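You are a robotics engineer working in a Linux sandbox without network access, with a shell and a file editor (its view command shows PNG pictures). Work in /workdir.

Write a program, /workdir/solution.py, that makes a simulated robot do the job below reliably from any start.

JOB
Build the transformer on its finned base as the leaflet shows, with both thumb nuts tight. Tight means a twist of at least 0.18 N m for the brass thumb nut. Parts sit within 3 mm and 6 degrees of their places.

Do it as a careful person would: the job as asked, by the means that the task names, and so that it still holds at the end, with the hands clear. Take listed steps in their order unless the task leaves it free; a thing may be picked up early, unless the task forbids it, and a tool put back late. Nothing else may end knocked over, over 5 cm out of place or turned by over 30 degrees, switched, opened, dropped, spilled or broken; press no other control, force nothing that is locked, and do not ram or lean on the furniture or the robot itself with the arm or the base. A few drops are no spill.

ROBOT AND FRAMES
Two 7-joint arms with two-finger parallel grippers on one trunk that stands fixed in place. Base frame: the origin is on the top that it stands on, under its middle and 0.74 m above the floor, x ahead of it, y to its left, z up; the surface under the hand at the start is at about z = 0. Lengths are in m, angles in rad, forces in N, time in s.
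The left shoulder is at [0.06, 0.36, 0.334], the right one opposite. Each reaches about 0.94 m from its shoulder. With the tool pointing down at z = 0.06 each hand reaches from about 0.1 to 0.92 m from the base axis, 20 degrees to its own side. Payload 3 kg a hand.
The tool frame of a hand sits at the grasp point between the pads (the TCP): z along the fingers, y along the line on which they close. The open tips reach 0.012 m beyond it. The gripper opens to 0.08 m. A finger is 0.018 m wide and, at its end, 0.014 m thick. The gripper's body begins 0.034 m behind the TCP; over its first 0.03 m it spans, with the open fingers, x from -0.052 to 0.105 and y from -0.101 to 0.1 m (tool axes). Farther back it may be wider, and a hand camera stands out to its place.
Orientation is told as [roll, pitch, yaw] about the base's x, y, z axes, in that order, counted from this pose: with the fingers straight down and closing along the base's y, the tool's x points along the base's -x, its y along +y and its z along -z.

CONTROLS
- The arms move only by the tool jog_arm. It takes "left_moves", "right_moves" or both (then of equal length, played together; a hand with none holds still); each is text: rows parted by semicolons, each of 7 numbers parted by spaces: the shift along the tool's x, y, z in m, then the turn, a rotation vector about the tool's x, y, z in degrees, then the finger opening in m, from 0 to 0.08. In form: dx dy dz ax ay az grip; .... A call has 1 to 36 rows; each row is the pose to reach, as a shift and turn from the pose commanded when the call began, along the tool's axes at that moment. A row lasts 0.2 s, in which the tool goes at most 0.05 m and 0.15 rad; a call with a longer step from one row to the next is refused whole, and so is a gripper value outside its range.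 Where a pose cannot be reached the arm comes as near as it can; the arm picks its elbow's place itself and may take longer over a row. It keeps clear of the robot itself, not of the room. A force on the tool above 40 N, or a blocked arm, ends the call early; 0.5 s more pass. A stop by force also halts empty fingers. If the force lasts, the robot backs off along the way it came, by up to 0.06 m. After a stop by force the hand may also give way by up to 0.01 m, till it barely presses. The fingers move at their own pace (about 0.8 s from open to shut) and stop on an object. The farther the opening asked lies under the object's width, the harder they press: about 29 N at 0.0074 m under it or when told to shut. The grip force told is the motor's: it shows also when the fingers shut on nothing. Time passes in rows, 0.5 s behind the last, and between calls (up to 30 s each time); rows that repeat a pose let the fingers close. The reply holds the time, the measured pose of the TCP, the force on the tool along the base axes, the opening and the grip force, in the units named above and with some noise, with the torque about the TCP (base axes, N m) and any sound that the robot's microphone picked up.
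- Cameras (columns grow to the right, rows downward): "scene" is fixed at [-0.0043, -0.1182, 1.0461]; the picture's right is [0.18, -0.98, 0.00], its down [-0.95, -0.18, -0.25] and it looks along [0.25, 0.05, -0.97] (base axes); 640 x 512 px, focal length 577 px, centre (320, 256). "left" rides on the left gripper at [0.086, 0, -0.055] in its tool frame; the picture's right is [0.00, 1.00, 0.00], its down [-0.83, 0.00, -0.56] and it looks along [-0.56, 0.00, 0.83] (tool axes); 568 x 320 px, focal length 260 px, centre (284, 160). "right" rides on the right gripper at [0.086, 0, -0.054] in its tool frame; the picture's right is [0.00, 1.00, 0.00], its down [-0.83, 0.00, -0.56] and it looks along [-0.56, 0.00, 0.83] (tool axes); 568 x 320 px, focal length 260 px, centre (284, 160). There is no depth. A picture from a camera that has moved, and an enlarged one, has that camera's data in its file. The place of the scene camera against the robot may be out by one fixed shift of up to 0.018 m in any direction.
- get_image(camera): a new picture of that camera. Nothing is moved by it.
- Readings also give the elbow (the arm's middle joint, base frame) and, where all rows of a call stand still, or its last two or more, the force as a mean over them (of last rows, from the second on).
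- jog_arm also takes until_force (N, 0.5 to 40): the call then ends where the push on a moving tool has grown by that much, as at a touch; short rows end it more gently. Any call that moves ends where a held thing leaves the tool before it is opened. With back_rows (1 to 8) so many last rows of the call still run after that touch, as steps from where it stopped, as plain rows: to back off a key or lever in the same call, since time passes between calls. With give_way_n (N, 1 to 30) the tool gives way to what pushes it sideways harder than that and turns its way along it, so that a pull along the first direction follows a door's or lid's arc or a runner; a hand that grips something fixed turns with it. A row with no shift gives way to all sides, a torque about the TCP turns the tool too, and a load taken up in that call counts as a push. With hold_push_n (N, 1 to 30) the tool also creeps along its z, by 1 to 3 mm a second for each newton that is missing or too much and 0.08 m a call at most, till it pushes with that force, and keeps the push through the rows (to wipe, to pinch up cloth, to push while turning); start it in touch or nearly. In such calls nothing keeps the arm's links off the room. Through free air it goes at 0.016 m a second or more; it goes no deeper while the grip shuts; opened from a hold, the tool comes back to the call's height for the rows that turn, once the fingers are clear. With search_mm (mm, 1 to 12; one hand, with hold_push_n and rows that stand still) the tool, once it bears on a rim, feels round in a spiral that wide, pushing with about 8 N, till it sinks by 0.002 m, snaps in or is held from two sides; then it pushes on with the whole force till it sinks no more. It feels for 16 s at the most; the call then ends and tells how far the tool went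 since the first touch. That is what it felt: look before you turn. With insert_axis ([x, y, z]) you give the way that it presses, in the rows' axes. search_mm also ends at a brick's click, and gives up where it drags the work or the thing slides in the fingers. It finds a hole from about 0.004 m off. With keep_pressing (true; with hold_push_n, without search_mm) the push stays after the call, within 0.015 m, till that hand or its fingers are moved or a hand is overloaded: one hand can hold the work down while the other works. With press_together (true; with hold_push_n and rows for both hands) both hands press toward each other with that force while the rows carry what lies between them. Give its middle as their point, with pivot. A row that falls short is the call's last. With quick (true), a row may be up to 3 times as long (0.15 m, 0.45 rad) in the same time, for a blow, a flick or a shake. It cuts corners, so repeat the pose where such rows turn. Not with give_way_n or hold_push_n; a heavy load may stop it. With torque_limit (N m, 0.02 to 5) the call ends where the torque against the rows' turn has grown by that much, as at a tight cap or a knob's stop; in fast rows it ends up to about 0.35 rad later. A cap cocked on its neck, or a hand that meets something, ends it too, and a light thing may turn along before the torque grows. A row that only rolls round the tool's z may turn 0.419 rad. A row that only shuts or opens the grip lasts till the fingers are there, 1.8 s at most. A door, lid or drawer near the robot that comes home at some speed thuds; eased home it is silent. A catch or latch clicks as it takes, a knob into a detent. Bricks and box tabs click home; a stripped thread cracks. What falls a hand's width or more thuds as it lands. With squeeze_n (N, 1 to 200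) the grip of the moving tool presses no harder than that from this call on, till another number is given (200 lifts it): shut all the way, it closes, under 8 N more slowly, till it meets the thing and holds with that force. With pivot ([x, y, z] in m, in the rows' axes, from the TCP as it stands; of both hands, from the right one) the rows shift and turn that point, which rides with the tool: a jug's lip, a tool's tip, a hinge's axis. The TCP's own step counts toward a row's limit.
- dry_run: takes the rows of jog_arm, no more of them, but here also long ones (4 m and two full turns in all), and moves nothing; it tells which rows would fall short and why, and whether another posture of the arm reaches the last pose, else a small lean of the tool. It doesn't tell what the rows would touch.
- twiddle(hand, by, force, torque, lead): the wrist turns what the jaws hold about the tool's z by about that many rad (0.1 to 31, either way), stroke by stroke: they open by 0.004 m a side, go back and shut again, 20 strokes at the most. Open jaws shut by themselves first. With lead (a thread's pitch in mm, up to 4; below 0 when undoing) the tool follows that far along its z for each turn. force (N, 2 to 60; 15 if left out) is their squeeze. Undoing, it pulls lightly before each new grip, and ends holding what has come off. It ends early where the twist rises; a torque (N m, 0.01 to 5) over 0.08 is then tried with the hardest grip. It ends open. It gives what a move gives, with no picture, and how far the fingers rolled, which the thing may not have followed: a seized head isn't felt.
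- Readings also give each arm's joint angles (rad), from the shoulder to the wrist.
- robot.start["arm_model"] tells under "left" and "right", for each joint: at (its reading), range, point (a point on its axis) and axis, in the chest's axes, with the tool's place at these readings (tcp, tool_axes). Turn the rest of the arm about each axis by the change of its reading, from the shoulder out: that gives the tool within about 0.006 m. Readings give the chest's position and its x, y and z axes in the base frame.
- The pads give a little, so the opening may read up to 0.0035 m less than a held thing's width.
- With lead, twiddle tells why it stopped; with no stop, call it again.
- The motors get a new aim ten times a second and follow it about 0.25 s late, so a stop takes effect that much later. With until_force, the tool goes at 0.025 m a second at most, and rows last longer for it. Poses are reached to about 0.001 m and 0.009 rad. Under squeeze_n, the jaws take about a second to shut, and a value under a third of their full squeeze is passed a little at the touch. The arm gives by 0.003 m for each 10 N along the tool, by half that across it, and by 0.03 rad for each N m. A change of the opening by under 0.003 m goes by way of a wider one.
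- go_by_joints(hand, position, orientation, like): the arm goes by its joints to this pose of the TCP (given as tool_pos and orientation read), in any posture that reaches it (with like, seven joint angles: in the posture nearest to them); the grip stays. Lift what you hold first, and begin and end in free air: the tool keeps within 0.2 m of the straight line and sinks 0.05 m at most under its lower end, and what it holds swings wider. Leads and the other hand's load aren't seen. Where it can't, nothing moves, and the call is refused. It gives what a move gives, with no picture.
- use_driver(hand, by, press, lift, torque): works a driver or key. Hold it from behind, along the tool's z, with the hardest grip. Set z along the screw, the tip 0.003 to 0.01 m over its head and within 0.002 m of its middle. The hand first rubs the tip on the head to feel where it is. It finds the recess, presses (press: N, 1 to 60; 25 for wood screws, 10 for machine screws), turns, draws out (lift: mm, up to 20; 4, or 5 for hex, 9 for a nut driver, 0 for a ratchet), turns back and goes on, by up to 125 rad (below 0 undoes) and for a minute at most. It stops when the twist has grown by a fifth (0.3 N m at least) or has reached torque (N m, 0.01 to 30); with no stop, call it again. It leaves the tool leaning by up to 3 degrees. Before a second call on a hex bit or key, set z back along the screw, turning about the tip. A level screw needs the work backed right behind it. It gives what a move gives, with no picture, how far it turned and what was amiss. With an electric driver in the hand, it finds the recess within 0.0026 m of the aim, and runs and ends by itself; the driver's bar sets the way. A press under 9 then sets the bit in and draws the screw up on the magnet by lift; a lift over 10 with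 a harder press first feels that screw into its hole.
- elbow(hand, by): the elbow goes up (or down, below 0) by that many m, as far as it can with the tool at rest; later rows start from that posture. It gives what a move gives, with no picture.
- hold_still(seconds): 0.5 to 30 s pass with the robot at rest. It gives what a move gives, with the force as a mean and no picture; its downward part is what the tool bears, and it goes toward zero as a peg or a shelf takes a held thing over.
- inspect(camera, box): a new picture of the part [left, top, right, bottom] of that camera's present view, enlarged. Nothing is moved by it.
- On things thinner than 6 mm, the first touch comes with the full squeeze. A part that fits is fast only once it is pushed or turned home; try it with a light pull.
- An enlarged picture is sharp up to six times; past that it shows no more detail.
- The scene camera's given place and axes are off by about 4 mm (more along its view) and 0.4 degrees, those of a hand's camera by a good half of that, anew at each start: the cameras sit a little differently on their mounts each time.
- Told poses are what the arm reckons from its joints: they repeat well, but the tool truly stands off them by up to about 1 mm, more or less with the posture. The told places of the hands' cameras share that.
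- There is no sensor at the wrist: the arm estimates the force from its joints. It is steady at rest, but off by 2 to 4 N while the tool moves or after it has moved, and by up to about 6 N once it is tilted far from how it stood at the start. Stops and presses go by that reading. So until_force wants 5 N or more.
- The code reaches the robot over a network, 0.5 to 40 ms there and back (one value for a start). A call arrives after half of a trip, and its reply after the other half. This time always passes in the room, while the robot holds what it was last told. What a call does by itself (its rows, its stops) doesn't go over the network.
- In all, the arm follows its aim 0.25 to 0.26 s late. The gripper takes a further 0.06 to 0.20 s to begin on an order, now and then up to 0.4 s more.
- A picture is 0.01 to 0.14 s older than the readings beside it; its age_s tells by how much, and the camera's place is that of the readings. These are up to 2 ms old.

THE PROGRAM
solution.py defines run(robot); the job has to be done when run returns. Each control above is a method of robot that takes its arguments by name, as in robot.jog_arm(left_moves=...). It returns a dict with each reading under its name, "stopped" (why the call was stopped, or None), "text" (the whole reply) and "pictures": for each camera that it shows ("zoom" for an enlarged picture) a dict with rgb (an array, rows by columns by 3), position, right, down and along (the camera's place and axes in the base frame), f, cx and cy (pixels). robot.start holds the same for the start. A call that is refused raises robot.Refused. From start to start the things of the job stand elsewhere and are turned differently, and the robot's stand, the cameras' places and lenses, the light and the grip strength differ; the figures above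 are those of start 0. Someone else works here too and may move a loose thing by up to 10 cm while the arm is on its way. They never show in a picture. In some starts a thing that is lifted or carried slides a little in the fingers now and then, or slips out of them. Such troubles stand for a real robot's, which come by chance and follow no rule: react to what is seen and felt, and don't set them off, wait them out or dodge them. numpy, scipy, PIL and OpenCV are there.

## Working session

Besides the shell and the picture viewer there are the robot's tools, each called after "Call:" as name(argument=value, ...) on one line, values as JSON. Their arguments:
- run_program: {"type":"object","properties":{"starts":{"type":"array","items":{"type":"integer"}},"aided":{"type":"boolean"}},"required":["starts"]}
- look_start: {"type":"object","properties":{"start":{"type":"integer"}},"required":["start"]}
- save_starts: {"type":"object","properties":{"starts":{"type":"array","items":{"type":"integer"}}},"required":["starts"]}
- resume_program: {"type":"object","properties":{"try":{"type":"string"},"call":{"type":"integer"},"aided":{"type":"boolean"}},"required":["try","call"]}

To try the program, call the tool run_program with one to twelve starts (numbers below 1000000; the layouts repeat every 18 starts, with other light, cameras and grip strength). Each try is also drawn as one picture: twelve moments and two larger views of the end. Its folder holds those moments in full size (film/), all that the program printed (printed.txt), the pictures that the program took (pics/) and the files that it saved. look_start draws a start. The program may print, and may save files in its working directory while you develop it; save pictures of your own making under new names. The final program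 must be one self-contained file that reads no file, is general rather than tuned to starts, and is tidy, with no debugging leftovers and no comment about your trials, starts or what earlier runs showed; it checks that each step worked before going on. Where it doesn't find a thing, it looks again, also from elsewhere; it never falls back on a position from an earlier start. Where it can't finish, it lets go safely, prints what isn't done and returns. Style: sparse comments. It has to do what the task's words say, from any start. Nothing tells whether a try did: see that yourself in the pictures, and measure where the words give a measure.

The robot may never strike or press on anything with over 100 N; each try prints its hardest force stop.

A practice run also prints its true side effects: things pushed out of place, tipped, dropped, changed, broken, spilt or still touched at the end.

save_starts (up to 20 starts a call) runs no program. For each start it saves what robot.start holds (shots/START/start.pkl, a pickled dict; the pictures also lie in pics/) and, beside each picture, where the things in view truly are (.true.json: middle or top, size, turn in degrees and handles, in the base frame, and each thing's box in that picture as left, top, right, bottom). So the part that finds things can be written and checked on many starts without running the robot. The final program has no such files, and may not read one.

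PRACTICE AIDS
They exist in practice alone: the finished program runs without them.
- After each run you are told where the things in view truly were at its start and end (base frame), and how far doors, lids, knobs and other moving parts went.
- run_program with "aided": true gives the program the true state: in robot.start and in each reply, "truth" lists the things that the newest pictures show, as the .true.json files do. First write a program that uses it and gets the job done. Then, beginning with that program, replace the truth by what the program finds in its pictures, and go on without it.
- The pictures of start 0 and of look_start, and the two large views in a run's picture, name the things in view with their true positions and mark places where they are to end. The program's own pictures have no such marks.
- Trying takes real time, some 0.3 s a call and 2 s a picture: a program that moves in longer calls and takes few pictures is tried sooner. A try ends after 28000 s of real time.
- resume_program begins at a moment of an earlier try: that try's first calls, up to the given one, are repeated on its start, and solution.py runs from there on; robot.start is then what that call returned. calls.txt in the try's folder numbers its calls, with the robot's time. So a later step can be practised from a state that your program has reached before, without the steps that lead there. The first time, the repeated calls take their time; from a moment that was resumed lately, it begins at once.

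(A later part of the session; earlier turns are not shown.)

```bash
cd /workdir && cat src/b_vis.py src/d_find.py
```

```text
# ---------------------------------------------------------------- the parts

PLATE_TOP, FRAME_TOP, STUD_TOP, STUDS = 0.026, 0.0327, 0.109, (0.047, -0.047)
CORE_HEIGHT, YOKE = 0.0325, 0.0099
NUT_HEIGHT, THREAD = 0.016, 0.001
EYE, OVER, ON_SIDE, ON_END = np.eye(4), spin(x=PI), spin(x=PI / 2), spin(y=PI / 2)
SIGNS = np.array([(x, y, z) for x in (-1, 1) for y in (-1, 1) for z in (-1, 1)])


def ring(outer, inner, z0, z1):
    (a, b), (c, d) = outer, inner
    return [((-a, -b, z0), (a, -d, z1)), ((-a, d, z0), (a, b, z1)), ((-a, -d, z0), (-c, d, z1)), ((c, -d, z0), (a, d, z1))]


def block_edges(blocks, hidden=(), chamfer=0.0, bevelled=()):
    """Edge points of some blocks as rows: point, direction, the normals of the two faces, chamfer."""
    solids, rows = [box(EYE, lo, hi) for lo, hi in (*blocks, *hidden)], []
    for lo, hi in np.array(blocks):
        for along, i, j in ((0, 1, 2), (1, 0, 2), (2, 0, 1)):
            count = int((hi[along] - lo[along]) / .002)
            for si, sj in ((-1, -1), (-1, 1), (1, -1), (1, 1)):
                t, n1, n2 = np.eye(3)[along], si * np.eye(3)[i], sj * np.eye(3)[j]
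                p = np.tile(np.where(n1 + n2 > 0, hi, lo), (count, 1))
                p[:, along] = np.linspace(lo[along], hi[along], 2 * count + 1)[1::2]
                free = np.minimum(*(box_distance(p + 2e-4 * side, solids) for side in (n1 - n2, n2 - n1))) > 0
                bevel = chamfer * np.isin(p[:, 2], bevelled)
                rows.append(np.c_[p, np.tile(np.r_[t, n1, n2], (count, 1)), bevel][free])
    return np.vstack(rows)


def rim_edges(x, y, z, chamfer=0.0):
    rows = block_edges([((-x, -y, z - .001), (x, y, z))], (), chamfer, [z])
    return rows[rows[:, 2] == z]


def circle_edges(x, z, radius, outward, face):
    a = np.linspace(0, 2 * PI, int(max(14, radius * 6000)), endpoint=False)
    out = np.c_[np.cos(a), np.sin(a), 0 * a]
    return np.c_[out * radius + [x, 0, z], np.cross(UP, out), out * outward, out * 0 + UP * face, 0 * a]


class Shape:
    """A part as blocks, edges and upright rods, with its origin in the middle of its underside."""

    def __init__(self, name, colour, blocks, edges, rods=(), rests=(), folds=2, reversible=False):
        self.name, self.colour, self.edges, self.rods, self.round = name, colour, np.vstack(edges), rods, folds > 2
        self.solids = [box(EYE, lo, hi) for lo, hi in blocks]
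        self.points = np.vstack([apply(T, SIGNS * half) for T, half in self.solids])
        low, high = self.points.min(0), self.points.max(0)
        self.middle, self.size = (low + high) / 2, high - low
        self.corners = self.middle + SIGNS * self.size / 2
        self.balance = np.average([T[:3, 3] for T, _ in self.solids], 0, [half.prod() for _, half in self.solids])
        self.painted = self.solids
        centred = shift(*-self.middle)
        self.rests = [self.grounded(R @ centred) for R in (EYE, *rests)]
        self.symmetries = [inv(centred) @ spin(z=2 * PI * k / folds) @ R @ centred
                           for R in (EYE, OVER)[:1 + reversible] for k in range(folds)]

    def grounded(self, T):
        return shift(z=-apply(T, self.points)[:, 2].min()) @ T

    def outline(self, eye):
        """Points, directions and vagueness of the edges that face an eye given in the part's own frame."""
        p, t, n1, n2, chamfer = np.split(self.edges, [3, 6, 9, 12], axis=1)
        a, b = dot(eye - p, n1)[:, None], dot(eye - p, n2)[:, None]
        both = (a > 0) & (b > 0)
        p = p - chamfer * np.where(both, (n1 + n2) / 2, np.where((a > 0) == (a + b > 0), n1, n2))
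        facing = ((a > 0) | (b > 0))[:, 0]
        points, directions, vague = [p[facing]], [t[facing]], (.7 * chamfer * both)[facing, 0]
        for x, radius, z0, z1 in self.rods:
            offset = (eye - [x, 0, 0]) * [1, 1, 0]
            k = min(radius / max(np.linalg.norm(offset), 1e-6), 1.0)
            z = np.arange(z0, z1, .002)[:, None] * UP
            for side in (-1, 1):
                points.append(z + [x, 0, 0] + radius * (k * unit(offset) + side * np.sqrt(1 - k * k) * np.cross(UP, unit(offset))))
                directions.append(z * 0 + UP)
        points = np.vstack(points)
        return points, np.vstack(directions), np.pad(vague, (0, len(points) - len(vague)))

    def boxes(self, T):
        return moved(T, self.solids)

    def hull(self, T):
        return T @ shift(*self.middle), self.size / 2

    def balls(self, T):
        counts = np.ceil(self.size / .018).astype(int)
        steps = self.size / counts
        centres = self.middle - self.size / 2 + (np.array(list(np.ndindex(*counts))) + .5) * steps
        return np.c_[apply(T, centres), np.full(len(centres), np.linalg.norm(steps) / 2.4)]


def core_shape():
    legs = ((-.03257, -.0225), (-.0098, .0098), (.0225, .03257))
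    blocks = [((-.03257, -.0135, 0), (.03257, .0135, YOKE))] + [((a, -.0135, YOKE), (b, .0135, CORE_HEIGHT)) for a, b in legs]
    return Shape('core', 'grey', blocks, [block_edges(blocks, (), .001, [CORE_HEIGHT])], rests=(OVER, ON_SIDE, ON_END))


def coil_shape(colour, height):
    flange, hole, thick = (.02157, .0262), (.0102, .0139), .0012
    flanges = ring(flange, hole, height - thick, height) + ring(flange, hole, 0, thick)
    winding = ring((.0205, .025), hole, thick, height - thick)
    return Shape(colour + ' coil', colour, flanges + winding, [block_edges(flanges, winding)], rests=(ON_SIDE, ON_END), reversible=True)


def bar_shape():
    blocks = [((-.059, -.01, 0), (.059, .01, .01))]
    holes = [circle_edges(x, z, .0037, -1, face) for x in STUDS for z, face in ((0, -1), (.01, 1))]
    return Shape('clamp bar', 'red', blocks, [block_edges(blocks, (), .0008, [0, .01])] + holes, rests=(ON_SIDE,), reversible=True)


def nut_shape():
    blocks = [((-x, -y, z0), (x, y, z1)) for x, y, z0, z1 in (
        (.009, .009, .0055, NUT_HEIGHT), (.013, .004, .0055, .0145), (.004, .013, .0055, .0145), (.005, .005, 0, .0055))]
    circles = [circle_edges(0, z, radius, 0, face) for z, radius, face in (
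        (NUT_HEIGHT, .0118, 1), (NUT_HEIGHT, .0032, 1), (.0055, .0118, -1), (0, .007, -1), (0, .0032, -1))]
    return Shape('nut', 'brass', blocks, circles, [(0, .013, .007, .015)], (OVER, ON_SIDE, spin(x=.75)), folds=12)


def base_shape():
    blocks = ([((-.069, -.044, 0), (.069, .044, PLATE_TOP))] + ring((.036, .017), (.0329, .0139), PLATE_TOP, FRAME_TOP)
              + [((x - .0019, -.0019, PLATE_TOP), (x + .0019, .0019, STUD_TOP)) for x in STUDS])
    edges = [rim_edges(.07, .0448, PLATE_TOP, .0014), rim_edges(.036, .017, PLATE_TOP), rim_edges(.036, .017, FRAME_TOP),
             rim_edges(.0329, .0139, PLATE_TOP)] + [circle_edges(x, STUD_TOP, .0021, 0, 1) for x in STUDS]
    shape = Shape('base', 'any', blocks, edges, [(x, *rod) for x in STUDS for rod in ((.0028, .036, .092), (.003, .094, .108))])
    shape.painted = [box(EYE, (-.07, -.045, PLATE_TOP - .003), (.07, .045, PLATE_TOP))]
    return shape


CORE, YELLOW, BLUE = core_shape(), coil_shape('yellow', .017), coil_shape('blue', .027)
BAR, NUT, BASE = bar_shape(), nut_shape(), base_shape()


# ---------------------------------------------------------------- vision

def finger_boxes(T, opening):
    half = opening / 2
    spans = (((-.0105, half - .001, -.01), (.0105, half + .0155, .0135)), ((-.012, half + .002, -.04), (.012, half + .028, -.006)))
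    return [box(T @ spin(z=a), lo, hi) for a in (0, PI) for lo, hi in spans]


def blocked(points, eye, boxes):
    hit = np.zeros(len(points), bool)
    for T, half in boxes:
        p = (points - T[:3, 3]) @ T[:3, :3]
        d = (eye - T[:3, 3]) @ T[:3, :3] - p
        d[np.abs(d) < 1e-12] = 1e-12
        half = np.maximum(half - 1.5e-4, 0)
        a, b = (-half - p) / d, (half - p) / d
        enter, leave = np.minimum(a, b).max(1), np.maximum(a, b).min(1)
        hit |= (leave > np.maximum(enter, .0015 / np.linalg.norm(d, axis=1))) & (enter < 1)
    return hit


class View:
    """A picture with the pose of the tool that carries its camera (or of a fixed camera) and that camera's mount."""

    def __init__(self, picture, holder, mount=EYE, screens=()):
        self.rgb = picture['rgb']
        self.image = cv2.GaussianBlur(self.rgb.astype(np.float32), (0, 0), .7)
        self.light = cv2.GaussianBlur(255 * (self.rgb.astype(np.float32) / 255) ** 2.2, (0, 0), .7)
        self.f, self.centre = picture['f'], np.array([picture['cx'], picture['cy']]) - .5
        self.holder, self.camera, self.screens = holder, holder @ mount, list(screens)
        self.limit = np.array(self.rgb.shape[1::-1]) - 1

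    @property
    def eye(self):
        return self.camera[:3, 3]

    def project(self, points, camera=None):
        camera = self.camera if camera is None else camera
        q = (points - camera[:3, 3]) @ camera[:3, :3]
        return self.centre + self.f * q[..., :2] / np.maximum(q[..., 2:], 1e-3)

    def inside(self, uv, border=2):
        return ((uv > border) & (uv < self.limit - border)).all(-1)

    def ground(self, uv, z):
        """Where the rays through pixels meet the level z."""
        q = (np.asarray(uv) - self.centre) / self.f
        rays = np.concatenate([q, np.ones_like(q[..., :1])], -1) @ self.camera[:3, :3].T
        return self.eye + rays * (z - self.eye[2]) / np.minimum(rays[..., 2:], -1e-3)

    def pixels_per_m(self, point):
        return self.f / max((point - self.eye) @ self.camera[:3, 2], .02)

    def edges(self, shape, T, screens=()):
        """The part's edge points that this view shows: own coordinates, pixels, normals and vagueness."""
        p, t, vague = shape.outline(apply(inv(T), self.eye))
        world = apply(T, p)
        uv = self.project(world)
        along = self.project(apply(T, p + 1e-4 * t)) - uv
        keep = self.inside(uv) & (np.linalg.norm(along, axis=1) > 2.5e-5 * self.pixels_per_m(T[:3, 3]))
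        keep[keep] = ~blocked(world[keep], self.eye, shape.boxes(T) + list(screens) + self.screens)
        along = unit(along[keep])
        return p[keep], uv[keep], np.c_[-along[:, 1], along[:, 0]], vague[keep]

    def find_edges(self, uv, normals, reach):
        """Offsets along the normals to the likeliest edge within reach (pixels), and its strength."""
        most = np.max(reach)
        step = max(.5, most / 14)
        image = self.light if step <= .7 else cv2.GaussianBlur(self.light, (0, 0), step * .8)
        s = np.arange(-np.ceil(most / step) - 2, np.ceil(most / step) + 2.5) * step
        profile = 0
        for k in (-3, 0, 3):
            g = (uv + k * step * normals[:, ::-1] * [1, -1])[:, None] + s[:, None] * normals[:, None]
            profile = profile + cv2.remap(image, g.astype(np.float32), None, cv2.INTER_LINEAR, borderMode=cv2.BORDER_REPLICATE) / 3
        slope = np.linalg.norm(profile[:, 2:] - profile[:, :-2], axis=2)
        slope *= (100 / (profile.mean((1, 2))[:, None] + 4)) ** .7
        middle, s = slope[:, 1:-1], s[2:-2]
        peak = (middle >= slope[:, :-2]) & (middle > slope[:, 2:])
        far = np.abs(s) / np.reshape(reach, (-1, 1))
        merit = peak * (far < 1.1) * (np.minimum(middle, 22) + .08 * middle) * np.exp(-far ** 2)
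        i, k = np.arange(len(uv)), merit.argmax(1)
        a, b, c = slope[i, k], slope[i, k + 1], slope[i, k + 2]
        return s[k] + step * np.clip(.5 * (a - c) / np.minimum(a - 2 * b + c, -1e-6), -1, 1), b * (merit.max(1) > 0)


def nudge(T, d, centre=np.zeros(3)):
    """The pose shifted by d[:3] and turned by d[3:] about a point, all in its own axes."""
    R = turn(d[3:6])
    return T @ pose(R, d[:3] + centre - R @ centre)


def play(shifts, turns, axes=EYE):
    """The stiffness of a pose that is known to so much along and about some axes, for a part that has the given pose in them."""
    return block_diag(*(axes[:3, :3].T * np.broadcast_to(s, 3) ** -2.0 @ axes[:3, :3] for s in (shifts, turns)))


def fit(views, shape, T, stiffness, screens=(), reach=.003, riders=()):
    """Fits a part's pose to the edges in some views; twelve rows of stiffness free the camera's mount too.

    Screens are boxes that hide edges, and so are riders, which are given in the part's own frame.
    Returns the pose, the share of the edge points that the pictures bear out, and the mount's change.
    """
    prior, x, free = T, np.zeros(12), len(stiffness)
    cameras = [v.camera for v in views]
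    share = 0.0
    for scale in (1, .7, .5, .35, .25, .18, .12, .1, .1):
        data, agree = [], []
        for view, camera in zip(views, cameras):
            view.camera = nudge(camera, x[6:])
            now = nudge(prior, x, shape.middle)
            p, uv, normals, vague = view.edges(shape, now, [*screens, *moved(now, riders)])
            if len(p) < 12:
                continue
            density = view.pixels_per_m(T[:3, 3])
            span = max(2.0, max(scale * reach, .0004) * density)
            offset, strength = view.find_edges(uv, normals, span + vague * density)
            weight = np.clip((strength - 3) / 12, 0, 1) * min(1, 60 / len(p))
            data.append((view, camera, p, uv + offset[:, None] * normals, normals, weight, max(.35, span / 5) + 2 * vague * density))
            agree.append((strength > 4.5) & (np.abs(offset) < max(.9, .0003 * density) + vague * density))
        if not data:
            break
        share = np.concatenate(agree).mean()

        def misses(y):
            P = nudge(prior, y, shape.middle)
            return np.concatenate([dot(v.project(apply(P, p), nudge(c, y[6:])) - uv, n) / s for v, c, p, uv, n, _, s in data])

        weight = np.concatenate([d[5] for d in data])
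        r = misses(x)
        J = np.array([misses(x + 1e-6 * e) - r for e in np.eye(12)[:free]]).T / 1e-6
        step = np.zeros(free)
        for _ in range(6):
            w = weight / (1 + (r + J @ step) ** 2)
            step = -np.linalg.solve(J.T @ (w[:, None] * J) + stiffness, J.T @ (w * r) + stiffness @ x[:free])
        x[:free] += step
    for view, camera in zip(views, cameras):
        view.camera = camera
    return nudge(prior, x, shape.middle), share, nudge(EYE, x[6:])


# ---------------------------------------------------------------- finding things on the table

LEAFLET_WIDTH, LEAFLET_DEPTH, LEAFLET_HEIGHT, LEAFLET_SLOPE = 0.42, 0.193, 0.265, PI / 3


def leaflet_boxes(T):
    """The leaflet's frame has its origin in the middle of its front foot, and x pointing under it."""
    half, length = LEAFLET_WIDTH / 2, LEAFLET_HEIGHT / np.sin(LEAFLET_SLOPE)
    return [box(T @ spin(y=-LEAFLET_SLOPE), (0, -half, -.004), (length, half, 0)),
            box(T, (0, -half, 0), (LEAFLET_DEPTH, half, .003)),
            box(T, (.14, -half, 0), (LEAFLET_DEPTH, half, .24)), box(T, (.07, -half, 0), (.14, half, .12))]


def draw(mask, view, boxes, origin=0.0, scale=1.0):
    for T, half in boxes:
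        uv = (view.project(apply(T, SIGNS * half)) - origin) * scale
        cv2.fillConvexPoly(mask, cv2.convexHull(np.clip(uv * 16, -1e6, 1e6).astype(np.int32)), 1, shift=4)
    return mask


def hidden_mask(view, boxes, balls):
    mask = draw(np.zeros(view.rgb.shape[:2], np.uint8), view, view.screens + list(boxes))
    for centre, radius in zip(*balls):
        if (centre - view.eye) @ view.camera[:3, 2] > radius + .02:
            across = unit(np.cross(centre - view.eye, view.camera[:3, 0]))
            a = np.linspace(0, 2 * PI, 16)[:, None]
            rim = centre + radius * (np.cos(a) * across + np.sin(a) * unit(np.cross(centre - view.eye, across)))
            cv2.fillConvexPoly(mask, cv2.convexHull(np.clip(view.project(rim), -1e5, 1e5).astype(np.int32)), 1)
    return cv2.dilate(mask, np.ones((5, 5))) > 0


def colour_masks(view):
    """Which pixels differ from the teal table, and in what way."""
    red, green, blue = np.log(view.image + 8).transpose(2, 0, 1)
    teal, cool = green - red, blue - green
    table = (teal > .25) & (cool < .1)
    level, cast, light = (np.median(c[table]) for c in (teal, cool, green)) if table.mean() > .1 else (.6, -.06, 5.0)
    masks = {'blue': cool > cast + .17, 'red': teal < -.5}
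    masks['any'] = (teal < .42 * level) | masks['blue'] | (cool < cast - .25)
    masks['yellow'] = (cool < cast - .22) & ~masks['red']
    plain = masks['any'] & (np.abs(cool - cast) < .17) & (teal > -.25)
    masks['grey'] = plain & (green < light + .1)
    masks['brass'] = masks['yellow'] | (plain & (green > light + .2))
    return masks


def find_leaflet(views):
    """Looks for a straight front foot of the leaflet's width, with table before it and beside it."""
    along = np.linspace(-1, 1, 22)[:, None] * [0, LEAFLET_WIDTH / 2 - .003, 0]
    slope = np.array([np.cos(LEAFLET_SLOPE), 0, np.sin(LEAFLET_SLOPE)])
    beside = [(0, s * (LEAFLET_WIDTH / 2 + d), 0) for s in (-1, 1) for d in (.005, .012, .025)]
    points = np.vstack([along + .007 * slope, along + .03 * slope, along - [.005, 0, 0], along - [.02, 0, 0], beside])
    sign = np.r_[np.ones(44), -np.ones(50)]
    best, score = np.array([.5, .05, 0]), 0
    for span, step in (((.2, .42, .6), (.012, .03, .06)), ((.02, .04, .08), (.004, .008, .016)), ((.005, .01, .02), (.001, .002, .005))):
        grid = np.stack(np.meshgrid(*(b + np.arange(-s, s + d / 2, d) for b, s, d in zip(best, span, step))), -1).reshape(-1, 3)
        c, s = np.cos(grid[:, 2:]), np.sin(grid[:, 2:])
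        world = np.stack([grid[:, :1] + c * points[:, 0] - s * points[:, 1], grid[:, 1:2] + s * points[:, 0] + c * points[:, 1],
                          0 * c + points[:, 2]], -1)
        votes = 0
        for view in views:
            paint = np.where(view.hidden, 0, 2 * view.colours['any'] - 1).astype(np.float32)
            votes = votes + cv2.remap(paint, view.project(world).astype(np.float32), None, cv2.INTER_LINEAR)
        scores = (np.tanh(votes) * sign).mean(1)
        best, score = grid[scores >= scores.max() - .002].mean(0), scores.max()
    return flat(*best) if score > .7 else None


def spots(view, shape, explained):
    """Where blobs of the part's colour and of about its size lie on the table."""
    mask = (view.colours[shape.colour] & ~view.hidden & ~explained).astype(np.uint8)
    _, _, stats, centres = cv2.connectedComponentsWithStats(cv2.morphologyEx(mask, cv2.MORPH_OPEN, np.ones((2, 2))))
    found = []
    for area, centre in zip(stats[1:, 4], centres[1:]):
        point = view.ground(centre, min(shape.size[2], .03))
        ratio = area / view.pixels_per_m(point) ** 2 / (shape.size[0] * shape.size[1])
        if .2 < ratio < 5 and -.15 < point[0] < .75 and abs(point[1]) < .7:
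            found.append((abs(np.log(ratio)), point))
    return [point for _, point in sorted(found, key=lambda f: f[0])]


def is_level(T):
    return np.abs(T[2, :3]).max() > .997


def lying(T):
    """How far a part that lies at rest may be from a guess."""
    return play((.01, .01, .001), (.003, .003, .15), T) if is_level(T) else play((.01, .01, .004), .15, T)


def level(shape, T):
    """The pose set quite level, if it nearly is."""
    axis = T[:3, np.argmax(np.abs(T[2, :3]))]
    return nudge(T, np.r_[0, 0, 0, righting(axis * np.sign(axis[2])) @ T[:3, :3]], shape.middle) if is_level(T) else T


def silhouettes(view, shape, rest, spot, riders):
    """The poses near a spot whose outlines best cover the part's colour, with how well they do."""
    paint = np.where(view.colours[shape.colour], 1, np.where(view.colours['any'], .2, -1)) * ~view.hidden
    extent = np.linalg.norm(shape.size)
    scale = min(1.5, 44 / (extent * view.pixels_per_m(spot)))
    origin = view.project(spot)
    paint = cv2.GaussianBlur(paint.astype(np.float32), (0, 0), .4 / scale)
    window = cv2.warpAffine(paint, np.c_[np.eye(2) * scale, 56 - origin * scale], (113, 113))
    found = []
    for yaw in [0] if shape.round and abs(rest[2, 2]) > .99 else np.arange(0, 2 * PI, PI / 24):
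        boxes = moved(flat(*spot[:2], yaw) @ rest, [*shape.painted, *riders])
        mask = draw(np.zeros((81, 81), np.uint8), view, boxes, origin - 40 / scale, scale)
        _, cover, _, corner = cv2.minMaxLoc(cv2.matchTemplate(window, mask.astype(np.float32), cv2.TM_CCORR))
        x, y, _ = view.ground(origin + (np.array(corner) - 16) / scale, spot[2])
        found.append((cover, cover / max(mask.sum(), 1), flat(x, y, yaw) @ rest))
    return sorted(found, key=lambda f: -f[0])


def same_pose(shape, A, B, distance, angle):
    if np.linalg.norm(apply(A, shape.middle) - apply(B, shape.middle)) > distance:
        return False
    if shape.round:
        return A[:3, 2] @ B[:3, 2] > np.cos(angle)
    return min(np.linalg.norm(rotvec(inv(A) @ B @ S)) for S in shape.symmetries) < angle


def recognise(view, shape, spot, screens=(), riders=()):
    """The pose in which the part best explains the picture round a spot, or None."""
    best, most = None, 0
    guesses = [silhouettes(view, shape, rest, spot, riders) for rest in shape.rests]
    widest = max(g[0][0] for g in guesses)
    for ranked in guesses:
        tried = []
        for cover, filled, T in ranked[:12]:
            if cover < .8 * widest or filled < .4 or len(tried) > 1 or any(same_pose(shape, T, other, .01, .5) for other in tried):
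                continue
            tried.append(T)
            T, share, _ = fit([view], shape, T, lying(T), screens, max(.004, shape.size.max() / 20), riders)
            cells = view.edges(shape, T, screens)[1] / view.pixels_per_m(spot) / .003
            merit = len(np.unique(cells.round(), axis=0)) * (share - .4) * cover
            if merit > most and share > .6:
                best, most = T, merit
    return best
```

```bash
cd /workdir && cat my/dev.py my/p1.py my/ed.py my/t20.py my/t21.py; cat ov.sh; ls my tries 2>/dev/null | head -150
```

```text
# ======== development harness
import pickle as _pk, os as _os, time as _time, sys as _sys
np.set_printoptions(precision=2, suppress=True, linewidth=200)
_GO = open('go.txt', 'w'); _LOG = open('dev.txt', 'w'); _N = [0]; _CALLS = [0]; _NOW = [0]; _CELL = [None]
def _p(*a):
    print('[%d %.0fs]' % (_CALLS[0], _NOW[0]), *a, file=_LOG); _LOG.flush()
def _show(T): return '[%.1f %.1f %.1f|%.1f %.1f %.1f]' % (*T[:3, 3] * 1e3, *np.degrees(Rotation.from_matrix(T[:3, :3]).as_euler('xyz')))
def _overlay(v, shape, T, screens, tag):
    im = v.rgb[:, :, ::-1].copy()
    p, uv, n, vg = v.edges(shape, T, screens)
    if len(p):
        vg = vg * v.pixels_per_m(T[:3, 3]); off, st = v.find_edges(uv, n, 3 + vg); off = np.maximum(abs(off) - vg, 0)
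        for (a, b), o, s in zip(uv, off, st): cv2.circle(im, (int(a * 16), int(b * 16)), 12, (255, 0, 255) if abs(o) < 1 and s > 4.5 else (0, 0, 255), -1, cv2.LINE_AA, 4)
    cv2.putText(im, '%d %s' % (_N[0], tag), (4, 14), 0, .45, (0, 255, 255), 1)
    cv2.imwrite('ov_%03d.jpg' % _N[0], im, [1, 88])
_fit = fit; _FITS = open('fits.pkl', 'wb')
_view = Arm.view
def _view2(self, *a):
    v = _view(self, *a); v.call = _CALLS[0]; return v
Arm.view = _view2
_jog = Arm.jog
def _jog2(self, target, *a, **k):
    self._target = target
    return _jog(self, target, *a, **k)
Arm.jog = _jog2
def fit(views, shape, T, spread, screens=(), *a, **k):
    r = _fit(views, shape, T, spread, screens, *a, **k)
    who = _sys._getframe(1).f_code.co_name
    if who != 'recognise':
        _N[0] += 1
        _p('  fit#%d' % _N[0], who, shape.name, 'share %.2f' % r[1], 'n', len(views[-1].edges(shape, r[0], screens)[0]), 'd', _show(inv(T) @ r[0]), ('mount ' + _show(r[2])) if len(views) > 1 else '')
        _overlay(views[-1], shape, r[0], screens, who + ' ' + shape.name)
        _pk.dump(dict(n=_N[0], who=who, shape=shape.name, T=T, spread=spread, screens=screens, a=a, k=k, r=r, views=[(cv2.imencode('.png', v.rgb)[1], v.f, v.centre, v.holder, v.camera, v.screens) for v in views]), _FITS); _FITS.flush()
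    return r
_rec = recognise
def recognise(view, shape, spot, *a, **k):
    T = _rec(view, shape, spot, *a, **k); _N[0] += 1
    _p('  recognise#%d' % _N[0], shape.name, spot.round(3) * 1e3, None if T is None else _show(T))
    _overlay(view, shape, shift(z=9) if T is None else T, (), 'rec ' + shape.name)
    v = view
    _pk.dump(dict(n=_N[0], who='recognise', shape=shape.name, spot=spot, a=a, k=k, r=T, hidden=cv2.imencode('.png', v.hidden.astype(np.uint8))[1], views=[(cv2.imencode('.png', v.rgb)[1], v.f, v.centre, v.holder, v.camera, v.screens)]), _FITS); _FITS.flush()
    return T
_act = Arm.act
def _act2(self, control, **k):
    try: r = _act(self, control, **k)
    except Exception as e:
        _p(self.side, control, 'REFUSED', e, 'q', self.q, 'like', np.array(k.get('like', 0)), 'from', _show(self.T), 'to', np.array(k.get('position', 0)) * 1e3, np.degrees(k.get('orientation', 0))); raise
    _NOW[0] = r['time']
    if control == 'go_by_joints': print('GO', self.side, *np.round(k['like'], 2), '|', *np.round(self.q - k['like'], 2), file=_GO); _GO.flush()
    extra = {a: b for a, b in k.items() if not a.endswith('_moves') and a not in ('hand', 'position', 'orientation', 'like')}
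    if 'roll' == _sys._getframe(1).f_code.co_name and ';' not in k[self.side + '_moves'] and not r['stopped'] and 'crack' not in r['text']: return r
    if control != 'go_by_joints' or r['stopped'] or np.abs(self.q - k['like']).max() > .2:
        _p(self.side, control, _sys._getframe(3).f_code.co_name + '<' + _sys._getframe(4).f_code.co_name, extra or '', 'p', (self.T[:3, 3] * 1e3).round(1), ('err ' + _show(shift(*-self._target[:3, 3]) @ self.T @ inv(pose(self._target[:3, :3])))) if control == 'jog_arm' and hasattr(self, '_target') else '', 'w %.1f' % (self.width * 1e3), 'ff', r[self.side + '_finger_force'], 'F', np.array(r[self.side + '_force']), 'q', self.q, (r['stopped'] or '')[:110], 'SHORT' if 'out of reach' in r['text'] else '')
    if control not in ('jog_arm', 'go_by_joints', 'twiddle') or (r['stopped'] and 'until_force' not in k) or 'ound' in r['text'].replace('round', '') or 'crack' in r['text']: _p('TEXT', ' | '.join(l for l in r['text'].split('\n') if not l.startswith(('left_', 'right_', 'chest'))))
    return r
Arm.act = _act2
def _trace(cls, name, after=None):
    f = getattr(cls, name)
    def g(self, *a, **k):
        t = _time.process_time()
        _p('>>', name, *[getattr(x, 'name', getattr(x, 'side', '')) for x in a])
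        try: r = f(self, *a, **k)
        except Trouble as e:
            _p('!!', name, e); raise
        if after: _p('<<', name, after(self, r, *a), 'cpu %.1f' % (_time.process_time() - t))
        return r
    setattr(cls, name, g)
_trace(Planner, 'plan', lambda s, r, *a: (r.arm.side, _show(r.thing.T), 'tool', _show(r.thing.T @ r.G @ pose(TOOL_DOWN)), r.run_up, float(round(r.merit, 2)), 'least', s.least_ease, r.slide, None if r.place is None else (_show(r.place.thing.T), 'tool', _show(r.place.thing.T @ r.G @ pose(TOOL_DOWN)))))
_trace(Cell, 'calibrate', lambda s, r, arm: _show(inv(arm.nominal_mount) @ arm.mount) + ' base ' + _show(s.base.T))
for _n in ('reach_for', 'drag', 'pick', 'insert', 'lay_down', 'verify', 'run_down', 'wring', 'recover', 'hand_at', 'retake', 'find_on_base'):
    if hasattr(Builder, _n): _trace(Builder, _n)
_press = Arm.press
def _press2(self, *a, **k):
    self._target = self.T
    return _press(self, *a, **k)
Arm.press = _press2
class _Counting:
    def __init__(self, robot): self._r = robot
    def __getattr__(self, n):
        v = getattr(self._r, n)
        if n in ('start', 'Refused'): return v
        def f(**k):
            r = v(**k)
            _CALLS[0] += 1
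            return r
        return f
def _save_state(b, name):
    c = b.cell
    ix = list(STOCK)
    _pk.dump(dict(call=_CALLS[0], leaflet=c.leaflet, heading=c.heading, things=[(ix.index(t.shape), t.T) for t in c.things], built=[(STEPS.index(k), t.T) for k, t in c.built.items()],
                  arms=[(a.mount, a.calibrated, a.grip, None if a.load is None else ix.index(a.load.shape), a.in_hand) for a in c.arms],
                  start={k: v for k, v in c.robot.start.items() if k != 'truth'}), open(name + '.pkl', 'wb'))
    _p('STATE', name, _CALLS[0])
def _load_state(robot, path):
    s = _pk.load(open(path, 'rb')); ix = list(STOCK)
    class R(_Counting):
        start = {**s['start'], **{k: v for k, v in robot.start.items() if k != 'pictures'}}
    b = Builder(R(robot)); c = b.cell; _CALLS[0] = s['call']
    c.leaflet = s['leaflet']; c.heading = s.get('heading', c.heading); c.things = [Thing(ix[i], T) for i, T in s['things']]; c.built = {STEPS[i]: Thing(STEPS[i].shape, T) for i, T in s['built']}
    for a, (m, cal, g, l, ih) in zip(c.arms, s['arms']):
        a.mount, a.calibrated, a.grip, a.load, a.in_hand = m, cal, g, None if l is None else Thing(ix[l], EYE), ih
    return b
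import threading as _th
def _dog():
    t0 = _time.time()
    while True:
        _time.sleep(5)
        if _time.process_time() > 1500 or _time.time() - t0 > 6000:
            print('WATCHDOG', file=_LOG); _LOG.flush(); _os._exit(3)
_th.Thread(target=_dog, daemon=True).start()

def _truth(b, side='left'):
    r = b.cell.robot.get_image(camera=side)
    return ' '.join('%s %s %.1f' % (t['name'][-4:], np.round(np.array(t['centre']) * 1e3, 1), t['yaw']) for t in r.get('truth', []) if 'nut' in t['name'] or 'base' in t['name'] or 'bar' in t['name'])
_carry = Builder.carry_out; _K = [0]
def _carry2(self, step, finish):
    _save_state(self, 'state%d' % _K[0]); _K[0] += 1
    return _carry(self, step, finish)
Builder.carry_out = _carry2
_run = run
def run(robot):
    _run(_Counting(robot))
def sub(path, old, new, count=1):
    path='/workdir/src/'+path
    s = open(path).read()
    assert s.count(old) >= 1, (path, old)
    open(path, 'w').write(s.replace(old, new, count))
def between(path, a, b, new):
    path='/workdir/src/'+path
    s = open(path).read()
    i = s.index(a); j = s.index(b, i) if b else len(s)
    open(path, 'w').write(s[:i] + new + s[j:])
A,B,C,D,E,P,G='a_kin.py b_vis.py c_mot.py d_find.py e_cell.py f_plan.py g_job.py'.split()
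exec(open('my/t14.py').read().split("if __name__")[0])
import glob
t5=open('my/t5.py').read(); exec(t5[t5.index('def setup'):t5.index('def chain')])
def layout(n):
    if n in (1,2,5,17):
        b=load({1:'runs/036_start19',2:'runs/032_start2',5:'runs/036_start23',17:'runs/036_start35'}[n]+'/state0.pkl')
    else: b=setup(n)
    for a in b.cell.arms: a.calibrated=True; a.T=a.kin.tool(a.q)
    return b
def goto(arm,poses):
    q=arm.posture(poses)
    if q is None: raise Trouble('beyond')
    o=arm.other; pq=o.parking(poses[-1])
    if np.abs(o.q-pq).max()>.15: o.route(pq); o.q=pq
    n=len(arm.route(q)); arm.q=q; return n
def chain(b,step,routes=False):
    s=''
    for _ in range(5):
        g=b.planner.plan(step); p=b.planner
        s+=g.arm.side[0]+'%.1f'%g.merit+('' if p.least_ease>.3 else '!%.2f'%p.least_ease)
        if routes: s+='/%d'%goto(g.arm,g.path())
        if g.slide is not None:
            s+='(drag %s by %s)'%(show(g.thing.T@g.G@pose(TOOL_DOWN)),g.slide[:2].round(2)); g.thing.T=shift(*g.slide)@g.thing.T; continue
        pl=g.place
        if pl is None:
            seat,e=p.best_seat(g.arm,step,inv(step.grasp)); s+='' if e>.5 else '~%.2f'%e
            if routes:
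                b.cell.things.remove(g.thing); g.arm.load=g.thing; g.arm.in_hand=inv(g.G)
                try: s+='/%d'%goto(g.arm,p.seat_path(step,seat,inv(step.grasp)))
                finally: g.arm.load=None; b.cell.things.append(g.thing)
            return g.thing,s
        s+='(%s -> %s)'%(show(g.thing.T@g.G@pose(TOOL_DOWN)),show(pl.thing.T@g.G@pose(TOOL_DOWN))) if step is not STEPS[0] and step is not STEPS[3] or abs((g.thing.T@g.G)[2,2])>.9 else '(turn)'
        g.thing.T=pl.rest
    raise Trouble('loop '+s)
def whole(b,routes=False):
    c=b.cell; out=[]; t=time.time()
    for step in STEPS:
        try:
            if not c.known(step.shape): out.append('-'); continue
            th,s=chain(b,step,routes)
            c.things.remove(th); c.built[step]=Thing(step.shape,step.seat); out.append(s)
        except Trouble as e: out.append('FAIL(%s: %s)'%(step.name,e))
    return ' | '.join(out)+' %.0fs'%(time.time()-t)
def one(i): return '%d: '%i+whole(layout(i),True)
if __name__=='__main__':
    from multiprocessing import Pool
    with Pool(2) as p:
        for o in p.imap(one,[int(a) for a in sys.argv[1:]] or range(18)): print(o,flush=True)
exec(open("my/t20.py").read().rsplit("if __name__",1)[0])
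exec(open("my/t18.py").read().rsplit("if __name__",1)[0].split("\n",1)[1])
def case(n):
    if n==0:
        b=layout(3); c=b.cell; th=c.known(YELLOW)[0]; c.things.remove(c.known(CORE)[0]); c.built={s:Thing(s.shape,s.seat) for s in STEPS[:1]}
    if n==1:
        b=layout(7); c=b.cell; th=c.known(BLUE)[0]; c.things=[t for t in c.things if t.shape is not YELLOW]; c.built={s:Thing(s.shape,s.seat) for s in STEPS[:2]}
    if n==2:
        b=layout(10); c=b.cell; th=min(c.known(CORE),key=lambda t:t.middle[0]); c.things=[t for t in c.things if t.shape in (BASE,BAR,NUT) or t is th]; c.built={s:Thing(s.shape,s.seat) for s in STEPS[:3]}
    return b,c,th
def score(n):
    b,c,th=case(n); boxes=c.obstacles(th); out=[]; own=th.shape.boxes(th.T)
    for G,awk in side_grasps(th):
        for skew in (0,.3,-.3,.55,-.55,.8,-.8):
            T=th.T@G; T=pose(turn([0,0,skew])@T[:3,:3],T[:3,3])
            w=next((w for w in np.arange(span(th.shape,G),.069,.003) if hand_gap(T,w+.002,own)>0),None)
            if w is None: continue
            w+=.012
            hg=min(hand_gap(back(T,d),w,boxes+POST) for d in (0,.015,.03,.05))
            for arm in c.arms:
                q=arm.kin.postures(T); q=q[(q[:,3]<2.92)&(q[:,3]>.6)]
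                if not len(q): continue
                cen,r=arm.kin.balls(q,hand_balls(w)); links=slice(np.searchsorted(ARM_LINK,2),len(ARM_LINK))
                room=(np.minimum(box_distance(cen[:,links],boxes),cen[:,links,2])-r[links]).min(1)-.02
                o=arm.other.bulk(arm.other.parking(T))
                bg=body_gap(cen,r,o); s=np.minimum(np.minimum(room,bg),arm.kin.slack(q)/12); k=s.argmax()
                out.append((min(s[k],hg+.005),arm.side,show(T@pose(TOOL_DOWN)),skew,'hg %.3f room %.3f body %.3f awk %.2f w %.3f'%(hg,room[k],bg[k],awk,w),q[k].round(2),parts(cen[k:k+1],r,o)[0]))
    out.sort(key=lambda o:-o[0])
    return ' '.join('%s%s'%(t.shape.name,show(t.T)) for t in c.things)+'\n'+'\n'.join(' '.join(map(str,(round(o[0],4),*o[1:]))) for o in out[:10])
if __name__=='__main__':
    from multiprocessing import Pool
    with Pool(2) as p:
        for o in p.imap(score,range(3)): print(o,'\n',flush=True)
#!/bin/bash
# ov.sh run cols idx...
d=$(ls -d /workdir/runs/$1*|tail -1); c=$2; shift; shift
python3 /workdir/my/mont.py /workdir/my/a.png $c 640 $(for i in "$@"; do printf "$d/ov_%03d.jpg " $i; done)
my:
a.png
b.png
dev.py
devlib.py
e1.py
e2.py
e3.py
e4.py
e5.py
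ed.py
k1.py
k2.py
k3.py
k4.py
k5.py
k6.py
m1.py
m2.py
m3.py
m4.py
m5.py
m6.py
meas.py
mont.py
ov0.png
ov1.png
ov2.png
p1.py
p2.py
p3.py
p4.py
p5.py
p6.py
p_survey.py
replay.py
showlog.py
t1.py
t10.py
t11.py
t12.py
t12.txt
t13.py
t14.py
t15.py
t16.py
t17.py
t18.py
t19.py
t2.py
t20.py
t21.py
t22.py
t3.py
t4.py
t5.py
t5.txt
t6.py
t7.py
t8.py
t9.py
v1.py
v2.py
```

```bash
cd /workdir && cat my/k4.py; echo ------; cat my/k5.py; echo -----; cat my/k6.py; echo ----; cat my/t18.py; echo ----; cat my/t14.py; echo; sed -n '/def setup/,/def chain/p' my/t5.py; cat my/t22.py
```

```text
exec(open('my/t14.py').read().split("if __name__")[0])
import glob,re
rows=[]
for f in glob.glob('runs/037_start*/bound.pkl'):
    d=pickle.load(open(f,'rb')); K={s:Kinematics(d['start'],s) for s in('left','right')}
    for o in d['out']:
        o['K']=K[o['side']]; o['Ko']=K['left' if o['side']=='right' else 'right']; rows.append(o)
def nearest(o):
    c,r=o['K'].balls(o['q'],hand_balls(o['w'])); c=c[0]
    link=np.r_[ARM_LINK,np.full(len(r)-len(ARM_LINK),7)]
    if o['kind']=='post':
        D=np.array([box_distance(c,[B])-r for B in POST[1:]]).T; D[link<2]=1
    else:
        co,ro=(o['K'].balls(o['q'],NOTHING) if o['kind']=='own' else o['Ko'].balls(o['qo'],NOTHING)); co=co[0][:16]; ro=ro[:16]
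        D=np.linalg.norm(c[:,None]-co,axis=2)-r[:,None]-ro; D[link<4]=1
    i,j=np.unravel_index(D.argmin(),D.shape)
    return D.min(),i-len(ARM_LINK),j,c[i]
if __name__=='__main__':
  for kind in('own','other','post'):
    print(kind); res=[]
    for o in rows:
        if o['kind']!=kind: continue
        d,i,j,p=nearest(o); why=re.findall(r'would meet ([a-z\' ]*)|(limit)',' '.join(o['txt']))
        res.append((int(i),int(j),round(d*1e3),('-' if not o['txt'] else (''.join(why[0])[4:9] if why else '?'))))
    import collections
    g=collections.defaultdict(list)
    for i,j,d,w in res: g[i].append('%d:%d%s'%(j,d,w[0]))
    for i in sorted(g): print('  ball',i,(hand_balls(0)[i] if i>=0 else ARM_BALLS[i]),' '.join(sorted(g[i])))
------
exec(open('my/k4.py').read().rsplit("if __name__",1)[0])
import collections
g=collections.defaultdict(list)
for o in rows:
    if not o['txt']: continue
    d,i,j,p=nearest(o)
    C=np.zeros(3) if o['kind']=='post' else (o['K'] if o['kind']=='own' else o['Ko']).shoulder
    v=p-C; az=abs(np.degrees(np.arctan2(v[1],v[0])))
    name='post' if o['kind']=='post' else 'finger' if i>=23 else 'camera' if i==22 else 'hand' if i>=0 else 'arm'
    r=hand_balls(0)[i,3] if i>=0 else 0
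    if name in('post','finger'):
        tips=apply(o['T'],np.array([(x,s*(o['w']/2+y),.012) for x in(-.009,.009) for s in (-1,1) for y in (0,.014)]))-C
        k=np.hypot(*tips[:,:2].T).argmin(); g[name].append((round(az),round(np.hypot(*tips[k,:2])*1e3),round((tips[k]+C)[2]*1e3),round(d*1e3)))
    else: g[name].append((round(az),round((np.hypot(*v[:2])-r)*1e3),round(p[2]*1e3),round(d*1e3)))
for k in g: print(k,'(az, radial, z, gap)',*sorted(g[k]),'\n')
for o in rows:
    d,i,j,p=nearest(o)
    if i<0 and o['kind']!='post': print(o['kind'],i,j,round(d*1e3),o['q'].round(2),o['txt'][0][58:130] if o['txt'] else '')
-----
exec(open('my/k4.py').read().rsplit("if __name__",1)[0])
def feats(K,q):
    c,r=K.balls(q,NOTHING); c=c[0]
    D=np.linalg.norm(c[:,None]-c,axis=2)-r[:,None]-r
    return 'L4-L1',(D[np.ix_(ARM_LINK==4,ARM_LINK==1)].min(1)*1e3).round(),'L4-L0 %d'%(D[np.ix_(ARM_LINK==4,ARM_LINK==0)].min()*1e3),'L5-L1 %d'%(D[np.ix_(ARM_LINK==5,ARM_LINK==1)].min()*1e3),'L5-L0 %d'%(D[np.ix_(ARM_LINK==5,ARM_LINK==0)].min()*1e3)
def footgap(o):
    c,r=o['K'].balls(o['q'],hand_balls(o['w'])); c=c[0]; n=len(ARM_LINK)
    return ((np.linalg.norm(c[n:,None]-c[:11],axis=2)-r[n:,None]-r[:11]).min()*1e3).round()
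for o in sorted(rows,key=lambda o:o['q'][2]*o['K'].mirror):
    if o['kind']=='own' and o['q'][3]>2.8: print(o['side'][0],(o['q']*o['K'].sign).round(2),'foot',footgap(o),*feats(o['K'],o['q']),'LIMIT' if 'its end' in o['txt'][0] else '')
K={o['side']:o['K'] for o in rows}
print('accepted')
L=[l.split() for r in ('2','9') for l in open('runs/037_start%s/go.txt'%r)]
for l in L:
    q=np.array([float(x) for x in l[2:9]])+np.array([float(x) for x in l[10:17]])
    if q[3]>2.81: print(l[1][0],(q*K[l[1]].sign).round(2),*feats(K[l[1]],q))
print('refused')
for r in ('2','9'):
  for l in open('runs/037_start%s/dev.txt'%r):
    if 'REFUSED' in l:
        s='left' if 'left' in l else 'right'; q=np.array([float(x) for x in l.split('like [')[1].split(']')[0].split()])
        print(s[0],(q*K[s].sign).round(2),*feats(K[s],q))
----
exec(open('my/t14.py').read().split("if __name__")[0])
def parts(centres, radii, other):
    link = np.r_[ARM_LINK, np.full(len(radii) - len(ARM_LINK), 7)]
    forearm = np.zeros(len(link), bool)
    forearm[np.flatnonzero(link == 4)[:3]] = True
    pairs = [(link >= 4, link == -1, .04), (link >= 4, link == 0, .03), (link >= 5, link == 1, .028), (link == 7, forearm, .025)]
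    gaps = [ball_gap(centres[:, a], radii[a], centres[:, b], radii[b]) - margin for a, b, margin in pairs]
    moving = link >= 1
    gaps.append((box_distance(centres[:, moving], POST) - radii[moving]).min(1) - .004)
    gaps.append(ball_gap(centres[:, moving], radii[moving], *other) - .047)
    return np.array(gaps).T
if __name__=='__main__':
  b=load('runs/036_start23/state0.pkl'); c=b.cell
  print(c.arms[0].kin.low,c.arms[0].kin.high)
  for step in (STEPS[0],STEPS[1],STEPS[4],STEPS[5],STEPS[6]):
   for a in c.arms:
    for seat in step.seats[::max(1,len(step.seats)//4)]:
        T0=c.base.T@seat@step.grasp
        for h in (step.high, step.high-.02, 0):
            T=shift(z=h)@T0
            q=a.kin.postures(T); 
            if not len(q): print(step.name,a.side,show(T@pose(TOOL_DOWN)),'none'); continue
            cen,r=a.kin.balls(q,hand_balls(.05)); g=parts(cen,r,a.other.bulk(PARK))
            k=np.minimum(g.min(1),a.kin.slack(q)/12).argmax()
            print(step.name,a.side,show(T@pose(TOOL_DOWN)),len(q),q[k],g[k])
----
import pickle,sys,json,time,os
exec(''.join(open('src/'+f).read() for f in sorted(os.listdir('src'))))
np.set_printoptions(precision=3,suppress=True,linewidth=220)
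def show(T): return '[%.0f %.0f %.0f|%.0f %.0f %.0f]' % (*T[:3, 3] * 1e3, *np.degrees(Rotation.from_matrix(T[:3, :3]).as_euler('xyz')))
def load(path):
    s=pickle.load(open(path,'rb')); ix=list(STOCK)
    class R: start=s['start']
    b=Builder(R); c=b.cell
    c.leaflet=s['leaflet']; c.things=[Thing(ix[i],T) for i,T in s['things']]; c.built={STEPS[i]:Thing(STEPS[i].shape,T) for i,T in s['built']}
    for a in c.arms: a.q=PARK
    return b
if __name__=='__main__':
    b=load('runs/032_start7/state2.pkl'); c=b.cell
    for t in c.things: print(t.shape.name,show(t.T))
    g,pl=b.planner.plan(STEPS[2]); arm=g.arm
    poses=[back(g.thing.T@g.G,d) for d in (g.run_up,g.run_up/2,0)]
    q,e=arm.postures(poses,c.obstacles()); print(q,e)
    q=arm.posture(poses); print(q, arm.gaps(q[None],c.obstacles(),arm.carried(),arm.other.bulk()))
    cen,r=arm.kin.balls(q,arm.carried()); print('post',(box_distance(cen[0],POST)-r).round(3)); 
    o=arm.other.bulk(); print('other',(np.linalg.norm(cen[0][:,None]-o[0],axis=2)-r[:,None]-o[1]).min(1).round(3))
    t=time.time()
    try: print(arm.route(q))
    except Trouble as e: print(e)
    print(time.time()-t)

def setup(i):
    class R: start=pickle.load(open(f'shots/{i}/start.pkl','rb'))
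    b=Builder(R); c=b.cell
    for t in json.load(open(f'shots/{i}/pics/000_scene.true.json'))['things']:
        T=flat(*t['centre'][:2],np.radians(t['yaw']))
        if t['name']=='leaflet': c.leaflet=T@spin(z=PI/2)@shift(-.0965); continue
        sh={'transformer base':BASE,'ferrite core':CORE,'clamp bar':BAR,'brass thumb nut':NUT}.get(t['name']) or (YELLOW if t['size'][2]<.02 else BLUE)
        c.things.append(Thing(sh,T@sh.rests[1 if t['tilt'] else 0]))
    for a in c.arms: a.q=PARK
    return b
def chain(b,step):
exec(open('my/t21.py').read().rsplit("if __name__",1)[0])
_case=case
def case(n):
    b,c,th=_case(0)
    c.things=[t for t in c.things if t.shape is not BLUE]
    if n: c.things=[t for t in c.things if t.shape is not BASE]
    return b,c,th
from multiprocessing import Pool
with Pool(2) as p:
    for o in p.imap(score,range(2)): print(o,'\n',flush=True)
```

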